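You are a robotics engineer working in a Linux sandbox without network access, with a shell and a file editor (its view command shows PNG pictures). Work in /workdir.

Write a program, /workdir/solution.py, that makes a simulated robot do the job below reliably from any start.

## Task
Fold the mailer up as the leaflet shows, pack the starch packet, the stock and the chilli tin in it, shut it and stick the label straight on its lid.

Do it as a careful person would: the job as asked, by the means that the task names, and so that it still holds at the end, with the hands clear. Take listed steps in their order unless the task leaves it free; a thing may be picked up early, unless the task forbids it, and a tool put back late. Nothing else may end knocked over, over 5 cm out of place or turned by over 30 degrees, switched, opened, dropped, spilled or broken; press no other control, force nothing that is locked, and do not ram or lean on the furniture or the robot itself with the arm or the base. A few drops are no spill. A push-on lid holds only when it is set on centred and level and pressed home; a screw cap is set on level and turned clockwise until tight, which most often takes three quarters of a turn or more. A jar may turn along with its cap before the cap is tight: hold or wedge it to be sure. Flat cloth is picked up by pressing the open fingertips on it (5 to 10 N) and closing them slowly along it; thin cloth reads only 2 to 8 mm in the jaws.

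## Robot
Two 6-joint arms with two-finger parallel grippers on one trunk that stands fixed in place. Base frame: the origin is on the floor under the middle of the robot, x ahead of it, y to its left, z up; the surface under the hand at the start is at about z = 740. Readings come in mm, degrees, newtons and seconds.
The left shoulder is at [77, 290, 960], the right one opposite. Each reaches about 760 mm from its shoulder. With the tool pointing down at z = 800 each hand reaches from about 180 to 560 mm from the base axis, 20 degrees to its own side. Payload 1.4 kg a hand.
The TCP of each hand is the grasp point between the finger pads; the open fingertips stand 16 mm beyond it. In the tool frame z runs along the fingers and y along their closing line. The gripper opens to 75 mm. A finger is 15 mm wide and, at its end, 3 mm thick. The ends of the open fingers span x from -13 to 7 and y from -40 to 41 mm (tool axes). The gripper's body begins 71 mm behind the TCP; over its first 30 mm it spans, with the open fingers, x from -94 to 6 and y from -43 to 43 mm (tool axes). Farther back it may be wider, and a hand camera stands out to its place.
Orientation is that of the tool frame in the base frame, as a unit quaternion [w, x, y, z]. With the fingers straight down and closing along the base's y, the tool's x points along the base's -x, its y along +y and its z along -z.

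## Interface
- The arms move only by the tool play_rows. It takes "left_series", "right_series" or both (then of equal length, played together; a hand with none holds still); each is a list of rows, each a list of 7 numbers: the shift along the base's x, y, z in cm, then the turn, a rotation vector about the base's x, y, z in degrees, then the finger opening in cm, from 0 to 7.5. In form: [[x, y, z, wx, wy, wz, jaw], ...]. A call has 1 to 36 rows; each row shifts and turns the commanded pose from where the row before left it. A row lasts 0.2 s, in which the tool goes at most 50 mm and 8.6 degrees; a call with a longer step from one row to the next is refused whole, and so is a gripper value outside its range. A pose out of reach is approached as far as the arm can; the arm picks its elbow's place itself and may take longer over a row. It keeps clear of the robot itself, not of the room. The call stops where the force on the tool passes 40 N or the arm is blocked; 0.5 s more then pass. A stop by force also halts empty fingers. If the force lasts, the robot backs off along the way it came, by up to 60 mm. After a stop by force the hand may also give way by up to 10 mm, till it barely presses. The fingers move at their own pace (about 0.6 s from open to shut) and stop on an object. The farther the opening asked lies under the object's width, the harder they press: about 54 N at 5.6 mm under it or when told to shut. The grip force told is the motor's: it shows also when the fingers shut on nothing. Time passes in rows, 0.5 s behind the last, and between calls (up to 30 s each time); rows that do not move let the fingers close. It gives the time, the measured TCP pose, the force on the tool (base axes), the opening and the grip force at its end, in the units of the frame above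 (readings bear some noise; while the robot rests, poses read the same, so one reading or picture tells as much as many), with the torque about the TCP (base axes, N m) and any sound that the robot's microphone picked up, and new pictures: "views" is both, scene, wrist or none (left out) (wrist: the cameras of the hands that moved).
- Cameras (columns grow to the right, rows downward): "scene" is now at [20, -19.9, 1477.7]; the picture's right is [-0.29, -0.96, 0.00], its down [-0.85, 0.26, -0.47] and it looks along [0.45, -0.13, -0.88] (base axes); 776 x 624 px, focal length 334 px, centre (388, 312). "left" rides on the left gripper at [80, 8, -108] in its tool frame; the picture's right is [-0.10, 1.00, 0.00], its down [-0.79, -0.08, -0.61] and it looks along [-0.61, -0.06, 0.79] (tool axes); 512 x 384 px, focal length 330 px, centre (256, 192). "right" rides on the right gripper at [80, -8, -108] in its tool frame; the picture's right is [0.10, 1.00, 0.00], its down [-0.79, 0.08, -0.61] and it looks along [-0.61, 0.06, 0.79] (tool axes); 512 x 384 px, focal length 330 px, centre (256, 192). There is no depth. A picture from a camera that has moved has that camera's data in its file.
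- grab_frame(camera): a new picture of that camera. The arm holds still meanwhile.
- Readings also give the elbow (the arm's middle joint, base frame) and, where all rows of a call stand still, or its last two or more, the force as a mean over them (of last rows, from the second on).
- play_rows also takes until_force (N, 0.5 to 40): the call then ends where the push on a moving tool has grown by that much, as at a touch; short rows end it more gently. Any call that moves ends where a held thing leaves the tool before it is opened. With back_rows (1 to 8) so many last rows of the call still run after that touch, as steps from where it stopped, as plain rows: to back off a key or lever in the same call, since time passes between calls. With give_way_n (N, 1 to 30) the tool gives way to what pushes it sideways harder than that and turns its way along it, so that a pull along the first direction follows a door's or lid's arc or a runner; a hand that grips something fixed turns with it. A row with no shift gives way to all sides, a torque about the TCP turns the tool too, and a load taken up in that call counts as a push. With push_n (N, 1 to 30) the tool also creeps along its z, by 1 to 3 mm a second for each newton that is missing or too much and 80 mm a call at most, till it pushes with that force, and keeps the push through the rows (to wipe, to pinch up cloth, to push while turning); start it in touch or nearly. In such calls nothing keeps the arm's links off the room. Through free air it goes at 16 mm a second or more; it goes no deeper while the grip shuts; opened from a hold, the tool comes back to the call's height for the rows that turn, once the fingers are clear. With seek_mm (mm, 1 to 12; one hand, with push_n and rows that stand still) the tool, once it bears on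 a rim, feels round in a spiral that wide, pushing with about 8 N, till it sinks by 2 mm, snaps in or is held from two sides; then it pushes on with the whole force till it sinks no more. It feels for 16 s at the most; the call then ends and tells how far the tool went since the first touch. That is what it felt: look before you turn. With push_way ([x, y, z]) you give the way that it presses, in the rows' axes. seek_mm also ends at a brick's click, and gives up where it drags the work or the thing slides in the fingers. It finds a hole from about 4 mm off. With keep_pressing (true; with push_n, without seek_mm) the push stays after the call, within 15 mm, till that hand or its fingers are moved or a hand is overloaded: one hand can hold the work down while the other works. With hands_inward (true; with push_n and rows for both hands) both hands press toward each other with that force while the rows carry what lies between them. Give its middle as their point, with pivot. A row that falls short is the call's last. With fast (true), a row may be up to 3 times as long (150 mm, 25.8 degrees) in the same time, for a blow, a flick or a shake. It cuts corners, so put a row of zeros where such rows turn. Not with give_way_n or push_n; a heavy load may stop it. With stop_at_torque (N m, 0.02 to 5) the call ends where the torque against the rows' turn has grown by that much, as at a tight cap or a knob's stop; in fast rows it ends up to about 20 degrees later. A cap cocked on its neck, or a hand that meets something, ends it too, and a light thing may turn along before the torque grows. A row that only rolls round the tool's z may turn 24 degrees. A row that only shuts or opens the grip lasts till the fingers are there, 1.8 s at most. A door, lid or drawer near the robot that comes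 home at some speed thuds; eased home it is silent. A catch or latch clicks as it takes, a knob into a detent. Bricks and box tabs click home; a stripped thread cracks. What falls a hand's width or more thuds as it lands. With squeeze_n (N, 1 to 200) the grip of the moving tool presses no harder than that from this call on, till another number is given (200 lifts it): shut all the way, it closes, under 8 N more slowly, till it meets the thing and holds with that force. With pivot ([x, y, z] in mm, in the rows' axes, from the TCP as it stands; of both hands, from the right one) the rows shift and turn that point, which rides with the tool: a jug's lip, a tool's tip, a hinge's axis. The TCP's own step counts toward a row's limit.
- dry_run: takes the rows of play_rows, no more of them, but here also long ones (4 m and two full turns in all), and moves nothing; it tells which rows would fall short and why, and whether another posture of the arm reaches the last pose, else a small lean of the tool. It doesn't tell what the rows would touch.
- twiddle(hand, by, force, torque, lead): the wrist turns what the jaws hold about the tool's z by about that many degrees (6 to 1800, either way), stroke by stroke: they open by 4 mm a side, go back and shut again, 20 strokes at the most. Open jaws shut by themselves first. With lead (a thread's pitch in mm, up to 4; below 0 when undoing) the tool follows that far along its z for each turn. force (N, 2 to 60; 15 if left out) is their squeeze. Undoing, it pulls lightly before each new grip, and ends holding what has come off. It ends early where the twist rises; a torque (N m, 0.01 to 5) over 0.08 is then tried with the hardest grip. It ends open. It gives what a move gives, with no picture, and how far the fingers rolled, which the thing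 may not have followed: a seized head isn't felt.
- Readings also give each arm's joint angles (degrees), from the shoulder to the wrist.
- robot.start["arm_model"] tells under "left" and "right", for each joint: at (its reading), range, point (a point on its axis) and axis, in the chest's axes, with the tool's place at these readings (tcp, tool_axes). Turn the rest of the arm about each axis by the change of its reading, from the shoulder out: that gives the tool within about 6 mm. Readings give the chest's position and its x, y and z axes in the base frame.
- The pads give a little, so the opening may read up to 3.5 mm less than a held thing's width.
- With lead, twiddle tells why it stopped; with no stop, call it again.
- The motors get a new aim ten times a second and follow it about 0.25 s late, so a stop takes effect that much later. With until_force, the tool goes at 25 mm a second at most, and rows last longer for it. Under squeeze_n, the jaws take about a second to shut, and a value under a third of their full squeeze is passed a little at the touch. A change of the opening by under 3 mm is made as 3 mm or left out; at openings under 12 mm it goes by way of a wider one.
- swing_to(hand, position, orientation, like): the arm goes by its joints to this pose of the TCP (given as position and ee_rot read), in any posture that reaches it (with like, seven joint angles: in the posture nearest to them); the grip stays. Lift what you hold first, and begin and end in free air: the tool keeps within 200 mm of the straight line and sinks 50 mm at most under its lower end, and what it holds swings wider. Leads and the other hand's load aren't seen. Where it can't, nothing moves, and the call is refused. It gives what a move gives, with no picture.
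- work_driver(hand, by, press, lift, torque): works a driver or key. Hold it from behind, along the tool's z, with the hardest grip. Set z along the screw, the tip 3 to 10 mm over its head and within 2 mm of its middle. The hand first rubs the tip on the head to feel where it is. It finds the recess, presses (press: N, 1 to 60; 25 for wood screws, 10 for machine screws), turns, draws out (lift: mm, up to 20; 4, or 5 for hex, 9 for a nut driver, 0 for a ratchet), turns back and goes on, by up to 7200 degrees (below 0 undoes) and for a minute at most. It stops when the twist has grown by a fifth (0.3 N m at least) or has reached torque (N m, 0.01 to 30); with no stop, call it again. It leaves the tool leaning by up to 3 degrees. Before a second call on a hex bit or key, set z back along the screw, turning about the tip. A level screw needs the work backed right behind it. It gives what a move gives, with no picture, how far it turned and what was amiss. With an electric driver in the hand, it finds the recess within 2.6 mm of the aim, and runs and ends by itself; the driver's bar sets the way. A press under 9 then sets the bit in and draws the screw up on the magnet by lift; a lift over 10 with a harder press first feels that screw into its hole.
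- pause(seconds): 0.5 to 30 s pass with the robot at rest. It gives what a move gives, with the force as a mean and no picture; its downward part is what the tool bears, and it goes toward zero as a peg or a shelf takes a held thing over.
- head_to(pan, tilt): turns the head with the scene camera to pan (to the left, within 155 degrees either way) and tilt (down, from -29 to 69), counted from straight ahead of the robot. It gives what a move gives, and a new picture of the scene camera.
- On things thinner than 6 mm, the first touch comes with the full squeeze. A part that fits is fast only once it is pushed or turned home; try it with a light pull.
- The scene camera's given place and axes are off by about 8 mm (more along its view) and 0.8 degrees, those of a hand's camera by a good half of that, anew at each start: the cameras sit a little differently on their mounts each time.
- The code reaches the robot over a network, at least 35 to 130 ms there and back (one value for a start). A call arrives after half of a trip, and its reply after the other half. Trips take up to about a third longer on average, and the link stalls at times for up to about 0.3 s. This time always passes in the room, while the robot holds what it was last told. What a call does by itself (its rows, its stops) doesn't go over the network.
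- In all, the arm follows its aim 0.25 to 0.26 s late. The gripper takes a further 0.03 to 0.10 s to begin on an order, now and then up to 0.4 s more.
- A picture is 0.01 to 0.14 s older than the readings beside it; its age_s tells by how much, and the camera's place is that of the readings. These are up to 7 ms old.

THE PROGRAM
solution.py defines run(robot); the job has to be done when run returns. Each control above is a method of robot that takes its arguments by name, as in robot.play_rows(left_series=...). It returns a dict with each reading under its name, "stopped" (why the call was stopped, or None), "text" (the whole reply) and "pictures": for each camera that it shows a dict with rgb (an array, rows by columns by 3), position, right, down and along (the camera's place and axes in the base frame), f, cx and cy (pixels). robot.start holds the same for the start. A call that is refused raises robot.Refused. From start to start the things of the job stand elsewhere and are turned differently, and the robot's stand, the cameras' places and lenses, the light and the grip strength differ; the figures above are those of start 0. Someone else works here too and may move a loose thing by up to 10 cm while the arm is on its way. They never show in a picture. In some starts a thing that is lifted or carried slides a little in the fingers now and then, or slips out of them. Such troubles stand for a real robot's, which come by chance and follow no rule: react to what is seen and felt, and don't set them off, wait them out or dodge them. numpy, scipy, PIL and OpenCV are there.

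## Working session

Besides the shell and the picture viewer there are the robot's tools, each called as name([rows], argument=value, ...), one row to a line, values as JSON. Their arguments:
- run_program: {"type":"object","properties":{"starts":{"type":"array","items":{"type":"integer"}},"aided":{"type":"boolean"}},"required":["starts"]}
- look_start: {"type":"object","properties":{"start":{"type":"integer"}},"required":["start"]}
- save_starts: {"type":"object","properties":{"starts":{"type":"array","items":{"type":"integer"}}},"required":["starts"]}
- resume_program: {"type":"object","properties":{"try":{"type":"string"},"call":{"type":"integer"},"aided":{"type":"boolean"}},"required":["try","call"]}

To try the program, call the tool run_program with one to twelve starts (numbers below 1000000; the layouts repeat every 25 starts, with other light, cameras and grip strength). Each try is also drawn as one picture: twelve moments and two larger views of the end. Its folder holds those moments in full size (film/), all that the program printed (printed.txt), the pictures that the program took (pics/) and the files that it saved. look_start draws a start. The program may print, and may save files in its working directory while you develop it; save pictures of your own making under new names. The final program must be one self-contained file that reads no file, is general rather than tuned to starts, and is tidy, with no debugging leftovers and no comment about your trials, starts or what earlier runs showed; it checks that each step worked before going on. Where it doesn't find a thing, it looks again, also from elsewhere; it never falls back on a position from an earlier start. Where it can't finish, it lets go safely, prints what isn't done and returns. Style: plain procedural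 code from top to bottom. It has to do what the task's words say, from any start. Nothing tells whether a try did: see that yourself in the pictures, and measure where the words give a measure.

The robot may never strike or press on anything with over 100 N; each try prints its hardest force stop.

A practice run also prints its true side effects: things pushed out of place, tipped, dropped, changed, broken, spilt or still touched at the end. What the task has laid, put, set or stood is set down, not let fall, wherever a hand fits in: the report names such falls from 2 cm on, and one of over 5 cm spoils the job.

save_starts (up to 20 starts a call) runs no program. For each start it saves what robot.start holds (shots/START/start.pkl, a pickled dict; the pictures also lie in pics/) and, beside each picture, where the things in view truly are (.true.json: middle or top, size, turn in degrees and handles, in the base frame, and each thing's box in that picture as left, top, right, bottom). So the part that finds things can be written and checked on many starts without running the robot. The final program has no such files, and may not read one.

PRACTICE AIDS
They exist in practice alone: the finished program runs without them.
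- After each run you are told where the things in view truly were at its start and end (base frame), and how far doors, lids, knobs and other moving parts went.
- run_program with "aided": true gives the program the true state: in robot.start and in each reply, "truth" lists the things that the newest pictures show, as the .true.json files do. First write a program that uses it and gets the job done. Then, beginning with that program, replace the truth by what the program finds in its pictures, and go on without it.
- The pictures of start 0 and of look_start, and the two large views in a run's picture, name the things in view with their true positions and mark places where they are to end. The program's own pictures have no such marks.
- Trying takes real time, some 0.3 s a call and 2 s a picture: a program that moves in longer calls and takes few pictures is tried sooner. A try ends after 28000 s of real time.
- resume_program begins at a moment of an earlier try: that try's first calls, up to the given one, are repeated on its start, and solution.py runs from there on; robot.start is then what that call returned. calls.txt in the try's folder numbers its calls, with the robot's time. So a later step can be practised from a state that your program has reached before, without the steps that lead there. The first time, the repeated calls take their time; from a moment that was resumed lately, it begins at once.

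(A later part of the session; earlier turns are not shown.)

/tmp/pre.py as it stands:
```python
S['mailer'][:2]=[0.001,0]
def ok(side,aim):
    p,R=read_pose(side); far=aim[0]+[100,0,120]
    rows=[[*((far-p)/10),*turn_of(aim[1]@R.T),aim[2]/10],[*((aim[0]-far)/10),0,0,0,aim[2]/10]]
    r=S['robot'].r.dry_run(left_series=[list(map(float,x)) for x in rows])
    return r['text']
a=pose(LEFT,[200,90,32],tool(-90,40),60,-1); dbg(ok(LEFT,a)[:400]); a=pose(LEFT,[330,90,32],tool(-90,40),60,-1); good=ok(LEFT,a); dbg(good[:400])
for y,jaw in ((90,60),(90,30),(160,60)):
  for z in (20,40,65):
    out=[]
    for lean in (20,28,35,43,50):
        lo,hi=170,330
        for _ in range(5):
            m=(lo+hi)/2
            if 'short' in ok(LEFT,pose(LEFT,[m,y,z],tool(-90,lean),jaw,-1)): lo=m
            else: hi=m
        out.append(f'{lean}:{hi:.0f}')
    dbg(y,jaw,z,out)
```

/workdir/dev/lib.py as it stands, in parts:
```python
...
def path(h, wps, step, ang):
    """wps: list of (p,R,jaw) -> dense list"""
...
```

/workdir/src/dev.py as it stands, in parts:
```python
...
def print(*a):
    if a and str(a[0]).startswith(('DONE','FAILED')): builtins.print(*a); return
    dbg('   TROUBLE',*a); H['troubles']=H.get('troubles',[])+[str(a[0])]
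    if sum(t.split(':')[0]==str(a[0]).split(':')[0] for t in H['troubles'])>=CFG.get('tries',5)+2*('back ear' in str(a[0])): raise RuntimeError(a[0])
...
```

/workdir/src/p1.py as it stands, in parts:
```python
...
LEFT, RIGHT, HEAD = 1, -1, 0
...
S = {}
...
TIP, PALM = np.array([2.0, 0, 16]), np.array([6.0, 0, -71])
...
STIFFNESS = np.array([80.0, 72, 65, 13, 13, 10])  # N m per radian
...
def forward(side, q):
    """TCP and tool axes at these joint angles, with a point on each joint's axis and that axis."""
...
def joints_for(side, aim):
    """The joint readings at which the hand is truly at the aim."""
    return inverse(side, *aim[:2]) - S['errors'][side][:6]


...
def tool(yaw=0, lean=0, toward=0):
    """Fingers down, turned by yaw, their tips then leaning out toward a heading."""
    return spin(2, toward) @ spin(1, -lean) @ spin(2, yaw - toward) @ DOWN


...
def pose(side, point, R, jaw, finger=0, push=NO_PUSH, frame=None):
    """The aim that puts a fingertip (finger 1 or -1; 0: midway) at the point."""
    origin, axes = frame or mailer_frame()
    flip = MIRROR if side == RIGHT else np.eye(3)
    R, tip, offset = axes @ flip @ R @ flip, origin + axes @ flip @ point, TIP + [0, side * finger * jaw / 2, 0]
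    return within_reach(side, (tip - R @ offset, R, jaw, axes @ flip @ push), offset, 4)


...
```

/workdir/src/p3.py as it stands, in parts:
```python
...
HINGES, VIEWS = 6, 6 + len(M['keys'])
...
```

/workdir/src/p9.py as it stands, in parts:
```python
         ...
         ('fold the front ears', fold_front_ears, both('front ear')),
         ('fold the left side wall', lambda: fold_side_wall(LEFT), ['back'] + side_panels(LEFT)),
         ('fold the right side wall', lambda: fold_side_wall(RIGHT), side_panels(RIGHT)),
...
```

```bash
cd /workdir; sed -n '/=== raise the back wall/,$p' runs/083_start104/dbg.txt | sed -E 's/ (sta|sto|chi)\[[^]]*\]//g' | cut -c1-185 | awk '/TROUBLE/{print;exit}1' | head -34; for k in 100 102 105 109 112 113 114 116 119 121 124; do sed -n '/=== raise the back wall/,/=== raise the front/p' runs/083_start$k/dbg.txt | grep 'see q' | tail -1 | cut -c1-50; done; grep -B2 -A1 "STOPPED.*force" runs/083_start{100,105,121}/dbg.txt | sed -E 's/ (sta|sto|chi)\[[^]]*\]//g' | cut -c14-210
```

```text
=== raise the back wall: call 36 t=109.2
#37 raise_back_wall/pinch:747 L[93 114 75]e[-2 4 4]F[5 -3 0]w36 M[1 -1 0]
#38 raise_back_wall/pinch:748 L[101 106 22]e[-1 -1 -5]F[-3 2 -1]w2.0 R[-61 -211 179]e[-1 0 -1]F[3 -1 1]w50 M[2 0 1]
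#39 raise_back_wall/tilt_back_wall:892 L[70 111 41]e[-3 0 -7]F[4 -3 -2]w2.0 R[-53 -211 179]e[-1 0 -1]F[2 -1 0]w50 M[-2 -1 0]t1 BW=45
#40 raise_back_wall/pinch:747 R[71 -108 93]e[0 1 1]F[-7 -2 0]w36 M[-2 -1 0]t1
#41 raise_back_wall/pinch:748 R[73 -110 47]e[0 0 -1]F[-2 -1 2]w2.0 M[-3 0 0]t1
#42 raise_back_wall/carry:794 L[69 112 42]e[-3 -1 -5]F[-2 2 0]w2.0 R[71 -109 49]e[4 -2 1]F[5 1 0]w2.0 M[-30 16 3]t2 LBE=88
#43 raise_back_wall/let_go:755 L[10 111 96]e[2 -4 2]F[2 -2 -1]w36 M[-1 -5 1]t2
#44 raise_back_wall/tilt_back_wall:892 L[16 109 96]e[2 -4 2]F[2 -1 -1]w36 R[34 -109 41]e[1 -1 1]F[1 0 6]w2.0 M[-5 -4 2] BW=92
#45 raise_back_wall/tilt_back_wall:892 R[73 -111 45]e[0 -1 -3]F[-5 -1 2]w2.0 M[-6 -2 1] BW=46
#46 raise_back_wall/let_go:755 R[73 -112 126]e[0 -2 -2]F[-4 -1 -1]w36 M[-6 -2 1] BW=36
#47 raise_back_wall/look:642 L[-36 214 182]e[3 -4 2]F[-2 0 -2]w51 R[-49 -213 180]e[0 -1 0]F[2 0 0]w50 M[-6 -2 1]
   see q=0.68 at [359. -72.   4.] err[ 0.2  0.  -0.2]  1.3s
=== raise the front wall: call 47 t=146.6
#48 lift_front_wall/pinch:747 R[52 -110 80]e[-1 1 -2]F[-2 0 0]w35 M[0 0 0]
#49 lift_front_wall/pinch:748 L[-32 214 182]e[3 -4 2]F[-2 0 -1]w51 R[77 -112 46]e[1 -1 1]F[-2 0 0]w2.0 M[0 0 1]
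#50 lift_front_wall/tilt_back_wall:892 L[-36 215 182]e[3 -4 2]F[0 0 0]w51 R[90 -111 36]e[2 0 0]F[-1 0 1]w2.0 M[4 0 1]t20
#51 lift_front_wall/reach_under_front_wall:921 L[-116 85 75]e[-1 0 -1]F[0 0 1]w60 M[4 0 1]t20
#52 lift_front_wall/reach_under_front_wall:922 L[-79 84 56]e[0 0 1]F[1 -2 0]w60 M[4 0 1]t20
#53 lift_front_wall/tilt_back_wall:892 R[88 -108 39]e[1 2 1]F[3 1 3]w2.0 M[3 0 0]t17
#54 lift_front_wall/let_go:755 L[-87 84 56]e[0 1 0]F[1 0 1]w60 R[56 -111 114]e[2 -1 0]F[0 0 -3]w36 M[10 1 0]t30 BW=34
#55 raise_front_wall/lift_front_wall:936 R[-9 -51 56]e[0 1 1]F[-2 0 2]w45 M[10 1 0]t30
#56 raise_front_wall/lift_front_wall:937 L[-80 84 55]e[0 1 0]F[0 2 0]w60 R[-19 -53 27]e[0 -1 -1]F[1 0 2]w45 M[4 0 0]t16
#57 raise_front_wall/lift_front_wall:939 L[-78 84 53]e[2 4 -2]F[-2 0 -4]w60 R[-22 -53 1]e[0 0 -2]F[0 -1 16]w45 M[2 1 -1] FW=38
#58 lift_front_wall/hold:724 R[-23 -53 0]e[-1 0 -3]F[2 -1 22]w45 M[2 1 -1]
#59 lift_front_wall/fold:813 L[-71 84 62]e[3 4 0]F[-3 1 -5]w61 R[-27 -54 0]e[-6 -1 -3]F[5 0 23]w45 M[2 1 -1] FW=46
#60 lift_front_wall/fold:813 L[-67 84 64]e[-3 3 -4]F[-6 -1 -3]w61 R[-27 -54 0]e[-6 -1 -3]F[5 -1 23]w45 M[2 1 -1] FW=51
#61 raise_front_wall/lift_front_wall:942 L[-94 83 42]e[5 3 5]F[2 3 2]w2.6 R[-22 -53 1]e[-1 0 -2]F[0 -2 22]w45 M[2 1 -1] FW=48
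   >> left hand out of reach, approached as far as the arm can row 6 (row 6: the arm would meet the robot's body; short by 6.0 mm and 0.0 degrees)
#62 raise_front_wall/lift_front_wall:942 L[-94 83 42]e[5 3 5]F[2 4 3]w2.6 R[-22 -53 1]e[-1 0 -2]F[1 -1 22]w45 M[2 1 -1]
   >> left hand out of reach, approached as far as the arm can row 1 (row 1: the arm would meet the robot's body; short by 7.0 mm and 0.0 degrees)
#63 raise_front_wall/lift_front_wall:942 L[-94 83 42]e[5 3 5]F[0 3 4]w2.6 R[-22 -53 1]e[-1 0 -2]F[1 -2 23]w45 M[2 1 -1]
   >> left hand out of reach, approached as far as the arm can row 1 (row 1: the arm would meet the robot's body; short by 7.0 mm and 0.0 degrees)
#64 raise_front_wall/lift_front_wall:944 L[-94 83 42]e[5 3 5]F[1 5 4]w2.6 R[-22 -53 1]e[-43 0 -27]F[2 -2 20]w45 M[2 1 -1]
   see q=0.74 at [ 380. -120.    1.] err[0.5 1.5 0
   see q=0.65 at [385. -17.   0.] err[-0.2 -0.3  0
   see q=0.71 at [ 390. -113.    3.] err[-1.   0.3
   see q=0.70 at [388.  10.   1.] err[-0.5 -0.  -0
   see q=0.66 at [384.  43.  -1.] err[ 0.9 -1.5 -0
   see q=0.67 at [391.   3.  -0.] err[-4.2  0.9 -0
   see q=0.72 at [376.  31.  -0.] err[-1.4 -0.6 -0
   see q=0.63 at [379. -30.   1.] err[0.  1.3 0.3]
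   see q=0.63 at [383.   1.   0.] err[1.3 0.7 0.7]
   see q=0.72 at [381.  47.  -0.] err[0.8 0.4 0.6]
   see q=0.69 at [383.  21.   0.] err[-0.   1.4  0
t100/dbg.txt-#96 hold_by_side_panel/hold_down:729 R[-23 -179 25]e[1 0 0]F[1 0 1]w47 M[0 -3 0]
t100/dbg.txt-#97 hold_by_side_panel/hold_down:730 R[-26 -179 3]e[-2 0 0]F[0 1 0]w47 M[0 -3 0] LI=-0
t100/dbg.txt:   STOPPED stopped in row 5 (left hand): the force on the tool passed its limit at 40 N (the readings are from after the stop); the commanded pose is now the measured one
t100/dbg.txt-   TROUBLE fold the front ears: stopped in row 5 (left hand): the force on the tool passed its limit at 40 N (the readings are from after the stop); the commanded pose is now the measu

t105/dbg.txt-#87 fold_back_ear:879 R[93 -155 38]e[4 2 8]F[-2 -1 2]w50 M[2 4 0]
t105/dbg.txt-#88 fold_back_ear:880 L[98 104 28]e[-2 -3 2]F[-8 6 0]w2.1 R[94 -158 8]e[4 -1 0]F[-3 0 1]w50 M[1 4 0]
t105/dbg.txt:   STOPPED stopped in row 6 (right hand): the force on the tool passed its limit at 40 N (the readings are from after the stop); the commanded pose is now the measured one
t105/dbg.txt-   TROUBLE fold the right back ear: stopped in row 6 (right hand): the force on the tool passed its limit at 40 N (the readings are from after the stop); the commanded pose is now the 

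t105/dbg.txt-#116 fold_back_ear/let_go:755 L[119 82 98]e[25 -24 -8]F[-14 11 -6]w36 M[5 7 -1]
t105/dbg.txt-#117 fold_back_ear/look:642 L[112 88 73]e[172 -121 -107]F[4 -4 -1]w39 R[86 -151 84]e[139 70 -96]F[-3 0 -1]w50 M[5 7 -1]
t105/dbg.txt:   STOPPED stopped in row 3 (left hand): the force on the tool passed its limit at 40 N (the readings are from after the stop); the commanded pose is now the measured one
t105/dbg.txt-   TROUBLE fold the right back ear: stopped in row 3 (left hand): the force on the tool passed its limit at 40 N (the readings are from after the stop); the commanded pose is now the m

t121/dbg.txt-#80 raise_front_wall/hold:724 R[23 -52 2]e[-1 0 -1]F[-1 -1 13]w44 M[0 0 -1] LFE=-16 RFE=-16
t121/dbg.txt-#81 raise_front_wall/fold:813 L[-9 78 63]e[-2 -4 13]F[-1 0 3]w60 R[17 -49 4]e[0 2 1]F[0 -2 2]w44 M[9 0 -3] FW=136 BW=34 LFE=-6 RFE=-6
t121/dbg.txt:   STOPPED stopped in row 3 (right hand): the force on the tool passed its limit at 40 N (the readings are from after the stop); the commanded pose is now the measured one
t121/dbg.txt-   TROUBLE raise the front wall: stopped in row 3 (right hand): the force on the tool passed its limit at 40 N (the readings are from after the stop); the commanded pose is now the mea
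```

```bash
cd /workdir; sed -n '/^#86 /,/^#104 /p' runs/083_start100/dbg.txt | sed -E 's/ (sta|sto|chi)\[[^]]*\]//g' | cut -c1-175; grep -E "^ *(9[5-9])[ :.]" runs/083_start100/calls.txt | cut -c1-200; echo;  sed -n '/^#70 /,/^#90 /p' runs/083_start121/dbg.txt | sed -E 's/ (sta|sto|chi)\[[^]]*\]//g' | cut -c1-175
```

```text
#86 hold_by_side_panel/hold_down:729 L[-28 183 24]e[-2 -1 -1]F[2 -1 1]w48 M[-1 -2 -1]
#87 hold_by_side_panel/hold_down:730 L[-26 184 6]e[0 -1 3]F[0 0 2]w48 M[-1 -2 -1] LO=1
#88 hold_down/hold:724 L[-28 185 1]e[-2 1 -2]F[1 -2 24]w48 M[-1 -2 -1] LT=0 LI=10
#89 fold_front_ears/fold_front_ear:988 R[-65 -129 88]e[-1 0 -1]F[-3 -1 0]w66 M[-1 -2 -1]
#90 fold_front_ears/fold_front_ear:989 R[-73 -145 45]e[4 0 2]F[1 -1 0]w2.0 M[2 -2 0] FW=84 RFE=-14
#91 fold_front_ears/fold_front_ear:992 R[-57 -72 48]e[4 -3 4]F[4 -2 0]w2.1 M[2 -2 0]t1 RFE=164
#92 fold_front_ears/fold_front_ear:992 R[-57 -72 48]e[4 -3 4]F[2 -1 1]w2.1 M[2 -2 0]t1
#93 fold_front_ears/fold_front_ear:993 R[-28 -111 48]e[2 -1 1]F[3 0 -1]w2.0 M[2 -2 0] RFE=86
#94 fold_front_ear/let_go:755 R[-27 -110 119]e[1 0 2]F[-2 0 -3]w36 M[2 -2 0]
#95 fold_front_ear/look:642 R[-53 -212 183]e[1 0 3]F[0 0 -1]w50 M[2 -2 0]
   see q=0.67 at [ 387. -114.    0.] err[0.  3.  0.3] LI-9 1.0s
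#96 hold_by_side_panel/hold_down:729 R[-23 -179 25]e[1 0 0]F[1 0 1]w47 M[0 -3 0]
#97 hold_by_side_panel/hold_down:730 R[-26 -179 3]e[-2 0 0]F[0 1 0]w47 M[0 -3 0] LI=-0
   STOPPED stopped in row 5 (left hand): the force on the tool passed its limit at 40 N (the readings are from after the stop); the commanded pose is now the measured one
   TROUBLE fold the front ears: stopped in row 5 (left hand): the force on the tool passed its limit at 40 N (the readings are from after the stop); the commanded pose is now 
#98 recover/withdraw:765 R[-30 -179 63]e[1 0 0]F[0 0 -2]w47 M[0 -3 0]
#99 recover/withdraw:767 R[-30 -178 155]e[1 0 1]F[-1 -1 -2]w47 M[0 -3 0]
#100 recover:1649 L[-29 187 0]e[-3 2 -3]F[2 -2 21]w48 M[0 -3 0]
#101 recover/look:642 R[-48 -212 181]e[1 0 1]F[-2 1 0]w50 M[0 -3 0]
   see q=0.67 at [ 387. -115.    0.] err[0.3 2.5 0.3]  2.0s
#102 hold_by_side_panel/hold_down:729 R[-24 -179 25]e[0 0 0]F[1 -1 2]w46 M[0 -3 0]
#103 hold_by_side_panel/hold_down:730 R[-24 -180 2]e[0 0 -1]F[0 0 1]w46 M[0 -3 0]
#104 hold_down/hold:724 R[-25 -180 0]e[-2 0 -3]F[1 -2 21]w45 M[0 -3 0]
95 255.1 s play_rows
96 258.1 s play_rows
97 259.9 s play_rows
98 262.1 s play_rows
99 263.9 s play_rows

#70 raise_front_wall/lift_front_wall:942 L[-100 78 38]e[2 3 1]F[1 1 1]w2.4 R[-21 -58 0]e[1 -1 -3]F[2 1 24]w44 M[3 4 -2] FW=45
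#71 raise_front_wall/lift_front_wall:944 L[-100 78 40]e[3 2 2]F[0 1 2]w2.4 R[20 -55 27]e[0 0 -1]F[-1 0 0]w44 M[4 4 -2]t1
   see q=0.65 at [387.  51.  -2.] err[ 1.8  0.3 -0.3]  1.1s
#72 raise_front_wall/lift_front_wall:946 R[25 -52 4]e[0 0 1]F[0 1 2]w44 M[-2 0 0]t1
#73 lift_front_wall/hold:724 R[21 -54 -1]e[-4 -2 -4]F[-1 -1 27]w44 M[-2 0 0]
#74 raise_front_wall/lift_front_wall:948 L[-75 81 53]e[-3 -2 -5]F[-2 -1 -3]w60 M[-2 0 0]
#75 raise_front_wall/fold:813 L[-64 81 64]e[-2 0 -4]F[-6 -1 -6]w61 R[17 -52 -3]e[-7 -1 -6]F[6 1 27]w44 M[-1 0 -1] FW=59
#76 raise_front_wall/fold:813 L[-47 81 71]e[0 0 -4]F[-7 4 0]w61 R[18 -52 -2]e[-7 -1 -5]F[4 1 28]w44 M[-1 0 -1] FW=84
#77 raise_front_wall/fold:813 L[-27 80 72]e[1 -2 -4]F[-7 2 3]w60 R[18 -52 -2]e[-7 -1 -5]F[4 1 28]w44 M[-1 0 -1] FW=109
#78 raise_front_wall/fold:813 L[-9 79 65]e[3 -4 -3]F[-3 -1 2]w60 R[18 -52 -2]e[-7 -1 -5]F[4 2 27]w44 M[-1 0 -1] FW=132
#79 raise_front_wall/fold:813 L[-4 78 59]e[-3 -4 0]F[-9 2 11]w60 R[18 -52 -2]e[-7 -1 -5]F[4 1 28]w44 M[-1 0 -1] FW=141 LFE=-11 RFE=-11
#80 raise_front_wall/hold:724 R[23 -52 2]e[-1 0 -1]F[-1 -1 13]w44 M[0 0 -1] LFE=-16 RFE=-16
#81 raise_front_wall/fold:813 L[-9 78 63]e[-2 -4 13]F[-1 0 3]w60 R[17 -49 4]e[0 2 1]F[0 -2 2]w44 M[9 0 -3] FW=136 BW=34 LFE=-6 RFE=-6
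   STOPPED stopped in row 3 (right hand): the force on the tool passed its limit at 40 N (the readings are from after the stop); the commanded pose is now the measured one
   TROUBLE raise the front wall: stopped in row 3 (right hand): the force on the tool passed its limit at 40 N (the readings are from after the stop); the commanded pose is no
#82 recover/withdraw:765 L[-59 72 94]e[-5 -2 -8]F[2 -2 0]w60 M[9 0 -3] FW=80
#83 recover/withdraw:767 L[-60 73 154]e[-5 -1 -6]F[1 -1 -2]w60 M[9 0 -3]
#84 recover:1649 R[16 -51 2]e[0 1 -1]F[-2 -2 12]w44 M[9 0 -3]
#85 recover/look:642 L[-74 212 171]e[-5 0 -9]F[-2 0 -1]w51 M[9 0 -3]
   see q=0.61 at [396.  52.  -5.] err[ 0.3  1.4 -0. ]  2.0s
=== fold the front ears: call 85 t=219.2
#86 hold_by_side_panel/hold_down:729 L[-22 182 27]e[3 -2 2]F[0 0 1]w45 M[0 -1 0]
#87 hold_by_side_panel/hold_down:730 L[-27 184 3]e[-2 0 0]F[1 0 2]w45 M[0 -1 0]
#88 hold_down/hold:724 L[-29 184 0]e[-4 0 -3]F[1 1 23]w45 M[0 -1 0]
#89 fold_front_ears/fold_front_ear:988 R[-67 -126 86]e[-3 0 -3]F[-1 0 2]w66 M[0 -1 0]
#90 fold_front_ears/fold_front_ear:989 R[-50 -142 45]e[-1 2 1]F[3 3 0]w2.0 M[0 -1 0] FW=86 RFE=24
```

```bash
cd /workdir; grep -h -B1 "robot's body" runs/06[6-9]*/dbg.txt runs/07[01]*/dbg.txt | grep -A1 latch | cut -c1-200 | head -8; cat > /tmp/t6.py <<'E'
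import sys; sys.path.insert(0,'/workdir/src')
from off import *
S.update(errors=np.zeros((3,12)),mailer=np.zeros(VIEWS))
for x,y in ((420,30),(420,-110),(445,30)):
  S['mailer'][[0,1,5]]=x,y,0
  for down in (0,25,30,35):
    a=pose(LEFT,[26,110,13],tool(0,40),0,0,[down/12,0,-down]); q=joints_for(LEFT,a); p,R,P,A=forward(LEFT,q)
    dq=np.degrees(np.cross(A,(p+R@PALM-P)/1000)@a[3]/STIFFNESS); p,R,P,A=forward(LEFT,q+dq)
    print(x,y,down,'dq',dq,'tcp',p.round(),'cam',(p+R@[80,8,-108]).round(),'J4',P[3].round(),'J5',P[4].round())
E
python3 /tmp/t6.py; cat src/build.py
```

```text
420 30 0 dq [0. 0. 0. 0. 0. 0.] tcp [437. 140. 767.] cam [307. 148. 798.] J4 [325. 160. 981.] J5 [364. 140. 922.]
420 30 25 dq [-0.2  6.6  4.   5.8 -0.6  0. ] tcp [366. 177. 704.] cam [248. 179. 768.] J4 [312. 169. 941.] J5 [335. 157. 872.]
420 30 30 dq [-0.3  8.   4.8  6.9 -0.7  0. ] tcp [350. 185. 694.] cam [236. 186. 765.] J4 [309. 171. 934.] J5 [328. 161. 863.]
420 30 35 dq [-0.3  9.3  5.6  8.1 -0.8  0. ] tcp [335. 193. 686.] cam [224. 192. 762.] J4 [305. 173. 926.] J5 [321. 165. 855.]
420 -110 0 dq [0. 0. 0. 0. 0. 0.] tcp [437.  -0. 767.] cam [307.   8. 798.] J4 [337.  27. 986.] J5 [364.  -0. 922.]
420 -110 25 dq [-0.4  8.3  4.9  4.9 -0.9  0. ] tcp [374.  63. 682.] cam [254.  61. 744.] J4 [327.  41. 919.] J5 [339.  29. 847.]
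420 -110 30 dq [-0.5  9.9  5.9  5.8 -1.1  0. ] tcp [359.  77. 669.] cam [243.  72. 736.] J4 [324.  45. 906.] J5 [332.  36. 834.]
420 -110 35 dq [-0.6 11.6  6.9  6.8 -1.3  0. ] tcp [345.  91. 657.] cam [231.  84. 729.] J4 [320.  49. 894.] J5 [325.  44. 821.]
445 30 0 dq [0. 0. 0. 0. 0. 0.] tcp [462. 140. 767.] cam [332. 148. 798.] J4 [349. 159. 981.] J5 [389. 140. 922.]
445 30 25 dq [-0.2  7.1  4.3  5.8 -0.5 -0. ] tcp [386. 177. 697.] cam [269. 179. 763.] J4 [335. 168. 935.] J5 [358. 157. 865.]
445 30 30 dq [-0.3  8.5  5.1  7.  -0.7 -0. ] tcp [370. 185. 686.] cam [256. 185. 759.] J4 [331. 170. 926.] J5 [350. 161. 855.]
445 30 35 dq [-0.3  9.9  6.   8.2 -0.8 -0. ] tcp [353. 193. 676.] cam [243. 191. 755.] J4 [328. 172. 918.] J5 [343. 165. 846.]
import sys,glob
s=''.join(open(f).read() for f in sorted(glob.glob('/workdir/src/p[0-9]*.py')))
args=['pre='+repr(open('/tmp/pre.py').read()) if a=='pre' else a for a in sys.argv[1:]]
if args!=['final']: s+=open('/workdir/src/dev.py').read()+'CFG=dict('+','.join(args)+')\n'
open('/workdir/solution.py','w').write(s); compile(s,'solution.py','exec'); print(len(s.splitlines()),'lines')
```

```bash
cd /workdir; for k in 105 113; do echo "#### $k"; sed -n '/=== fold the left side wall/,$p' runs/083_start$k/dbg.txt | sed -E 's/ (sta|sto|chi)\[[^]]*\]//g' | sed -n '/latch_side_wall\/let_go/,$p' | sed 's/fold_side_wall//' | cut -c1-180 | head -19; done
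```

```text
#### 105
#258 latch_side_wall/let_go:755 L[-20 112 72]e[3 2 2]F[2 -2 0]w40 M[2 -1 -1]
#259 :1157 L[-21 112 157]e[2 1 0]F[-1 1 -2]w40 M[2 -1 -1]
#260 /look:642 L[-56 217 181]e[0 2 1]F[1 -1 0]w50 M[2 -1 -1]
   see q=0.71 at [ 417. -114.    1.] err[-0.5  0.4  1. ] RO-5 1.9s
   TROUBLE fold the left side wall: a side wall does not lock
#261 recover/withdraw:767 L[-56 217 181]e[0 0 0]F[-2 0 -1]w50 M[0 0 -1] LT=50
#262 recover:1649 R[31 -110 34]e[-3 -1 -4]F[-2 0 14]w2.1 M[0 0 -1]
#263 recover/look:642 L[-54 214 181]e[1 -1 1]F[-2 1 -1]w50 M[0 0 -1]
   VISION BAD q=0.68 at [ 415. -114.    2.] err[-2.2 -0.1  1.5] LT-12 RO-5 2.6s
#264 /roll_side_wall:1111 L[10 288 99]e[0 0 0]F[-1 0 2]w40 M[2 0 -1]
#265 /roll_side_wall:1112 L[11 137 54]e[1 -1 0]F[0 0 2]w64 M[4 0 -2] LO=51 LI=64 RBE=88
#266 /roll_side_wall:1113 L[5 120 73]e[-5 -6 -1]F[0 2 1]w64 M[4 0 -2] LO=62
#267 /roll_side_wall:1115 L[0 112 66]e[-11 1 -4]F[-4 4 8]w59 M[4 0 -2] LFE=139 LBE=133 LO=66 LT=10 LI=106
#268 /roll_side_wall:1117 L[12 105 74]e[6 14 46]F[-6 3 21]w50 M[8 1 -3] LFE=150 LBE=91 LO=69 LT=44 LI=71
   TROUBLE fold the left side wall: a hand is held back
#269 recover/withdraw:765 L[-26 98 117]e[0 -1 -2]F[3 -3 0]w50 M[8 1 -3] LFE=92 LO=51 LT=39 LI=67
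#270 recover/withdraw:767 L[-27 98 154]e[-1 -1 -2]F[0 0 -3]w50 M[8 1 -3]
#271 recover:1649 R[29 -111 34]e[-3 -2 -4]F[-1 0 15]w2.1 M[8 1 -3]
#272 recover/look:642 L[-71 210 181]e[0 0 1]F[-3 1 -2]w50 M[8 1 -3] FW=89
#### 113
#174 latch_side_wall/let_go:755 L[-13 111 75]e[5 0 5]F[4 -1 -1]w40 M[1 0 1] LFE=87 LO=76 LT=43 LI=74
#175 :1157 L[-18 110 161]e[1 0 5]F[0 1 -2]w40 M[1 0 1] LI=72
#176 /look:642 L[-46 216 184]e[2 0 4]F[-1 -1 -1]w48 M[1 0 1]
   see q=0.77 at [416.   8.   1.] err[-1.3 -0.5  0.5] RO-8 1.3s
   TROUBLE fold the left side wall: a side wall does not lock
#177 recover/withdraw:767 L[-47 216 184]e[-1 0 0]F[-2 0 -1]w48 M[1 1 0]
#178 recover:1649 R[27 -112 35]e[-1 -4 -3]F[-1 0 14]w2.0 M[1 1 0]
#179 recover/look:642 L[-53 214 179]e[0 0 -1]F[5 0 2]w48 M[1 1 0]
   see q=0.78 at [416.   6.   1.] err[-1.8 -1.8  0.4] LT-9 RO-9 2.5s
#180 /roll_side_wall:1111 L[15 286 97]e[-1 1 -2]F[0 -1 2]w38 M[2 2 0]
#181 /roll_side_wall:1112 L[7 135 54]e[-2 0 1]F[-1 0 0]w64 M[6 3 -2] LO=52
#182 /roll_side_wall:1113 L[0 117 72]e[-9 -7 -2]F[-1 1 2]w64 M[6 3 -2] LO=67
#183 /roll_side_wall:1115 L[-4 105 64]e[-13 -4 -6]F[-4 1 3]w60 M[6 3 -2] LFE=116 LO=76 LI=73
#184 /roll_side_wall:1117 L[-3 97 64]e[1 5 36]F[-12 5 28]w55 M[15 0 -5] LFE=126 LO=84 LT=10 LI=104 RBE=88
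   TROUBLE fold the left side wall: a hand is held back
#185 recover/withdraw:765 L[-40 91 114]e[2 -1 2]F[2 -1 -1]w55 M[17 0 -6] LFE=92 LO=51 LT=31 LI=74
#186 recover/withdraw:767 L[-41 92 159]e[1 0 3]F[1 -2 -1]w55 M[17 0 -6]
#187 recover:1649 R[26 -113 35]e[3 -8 -3]F[1 -1 13]w2.0 M[17 0 -6] FW=92
#188 recover/look:642 L[-89 207 182]e[1 0 2]F[-2 0 -1]w50 M[17 0 -6]
```

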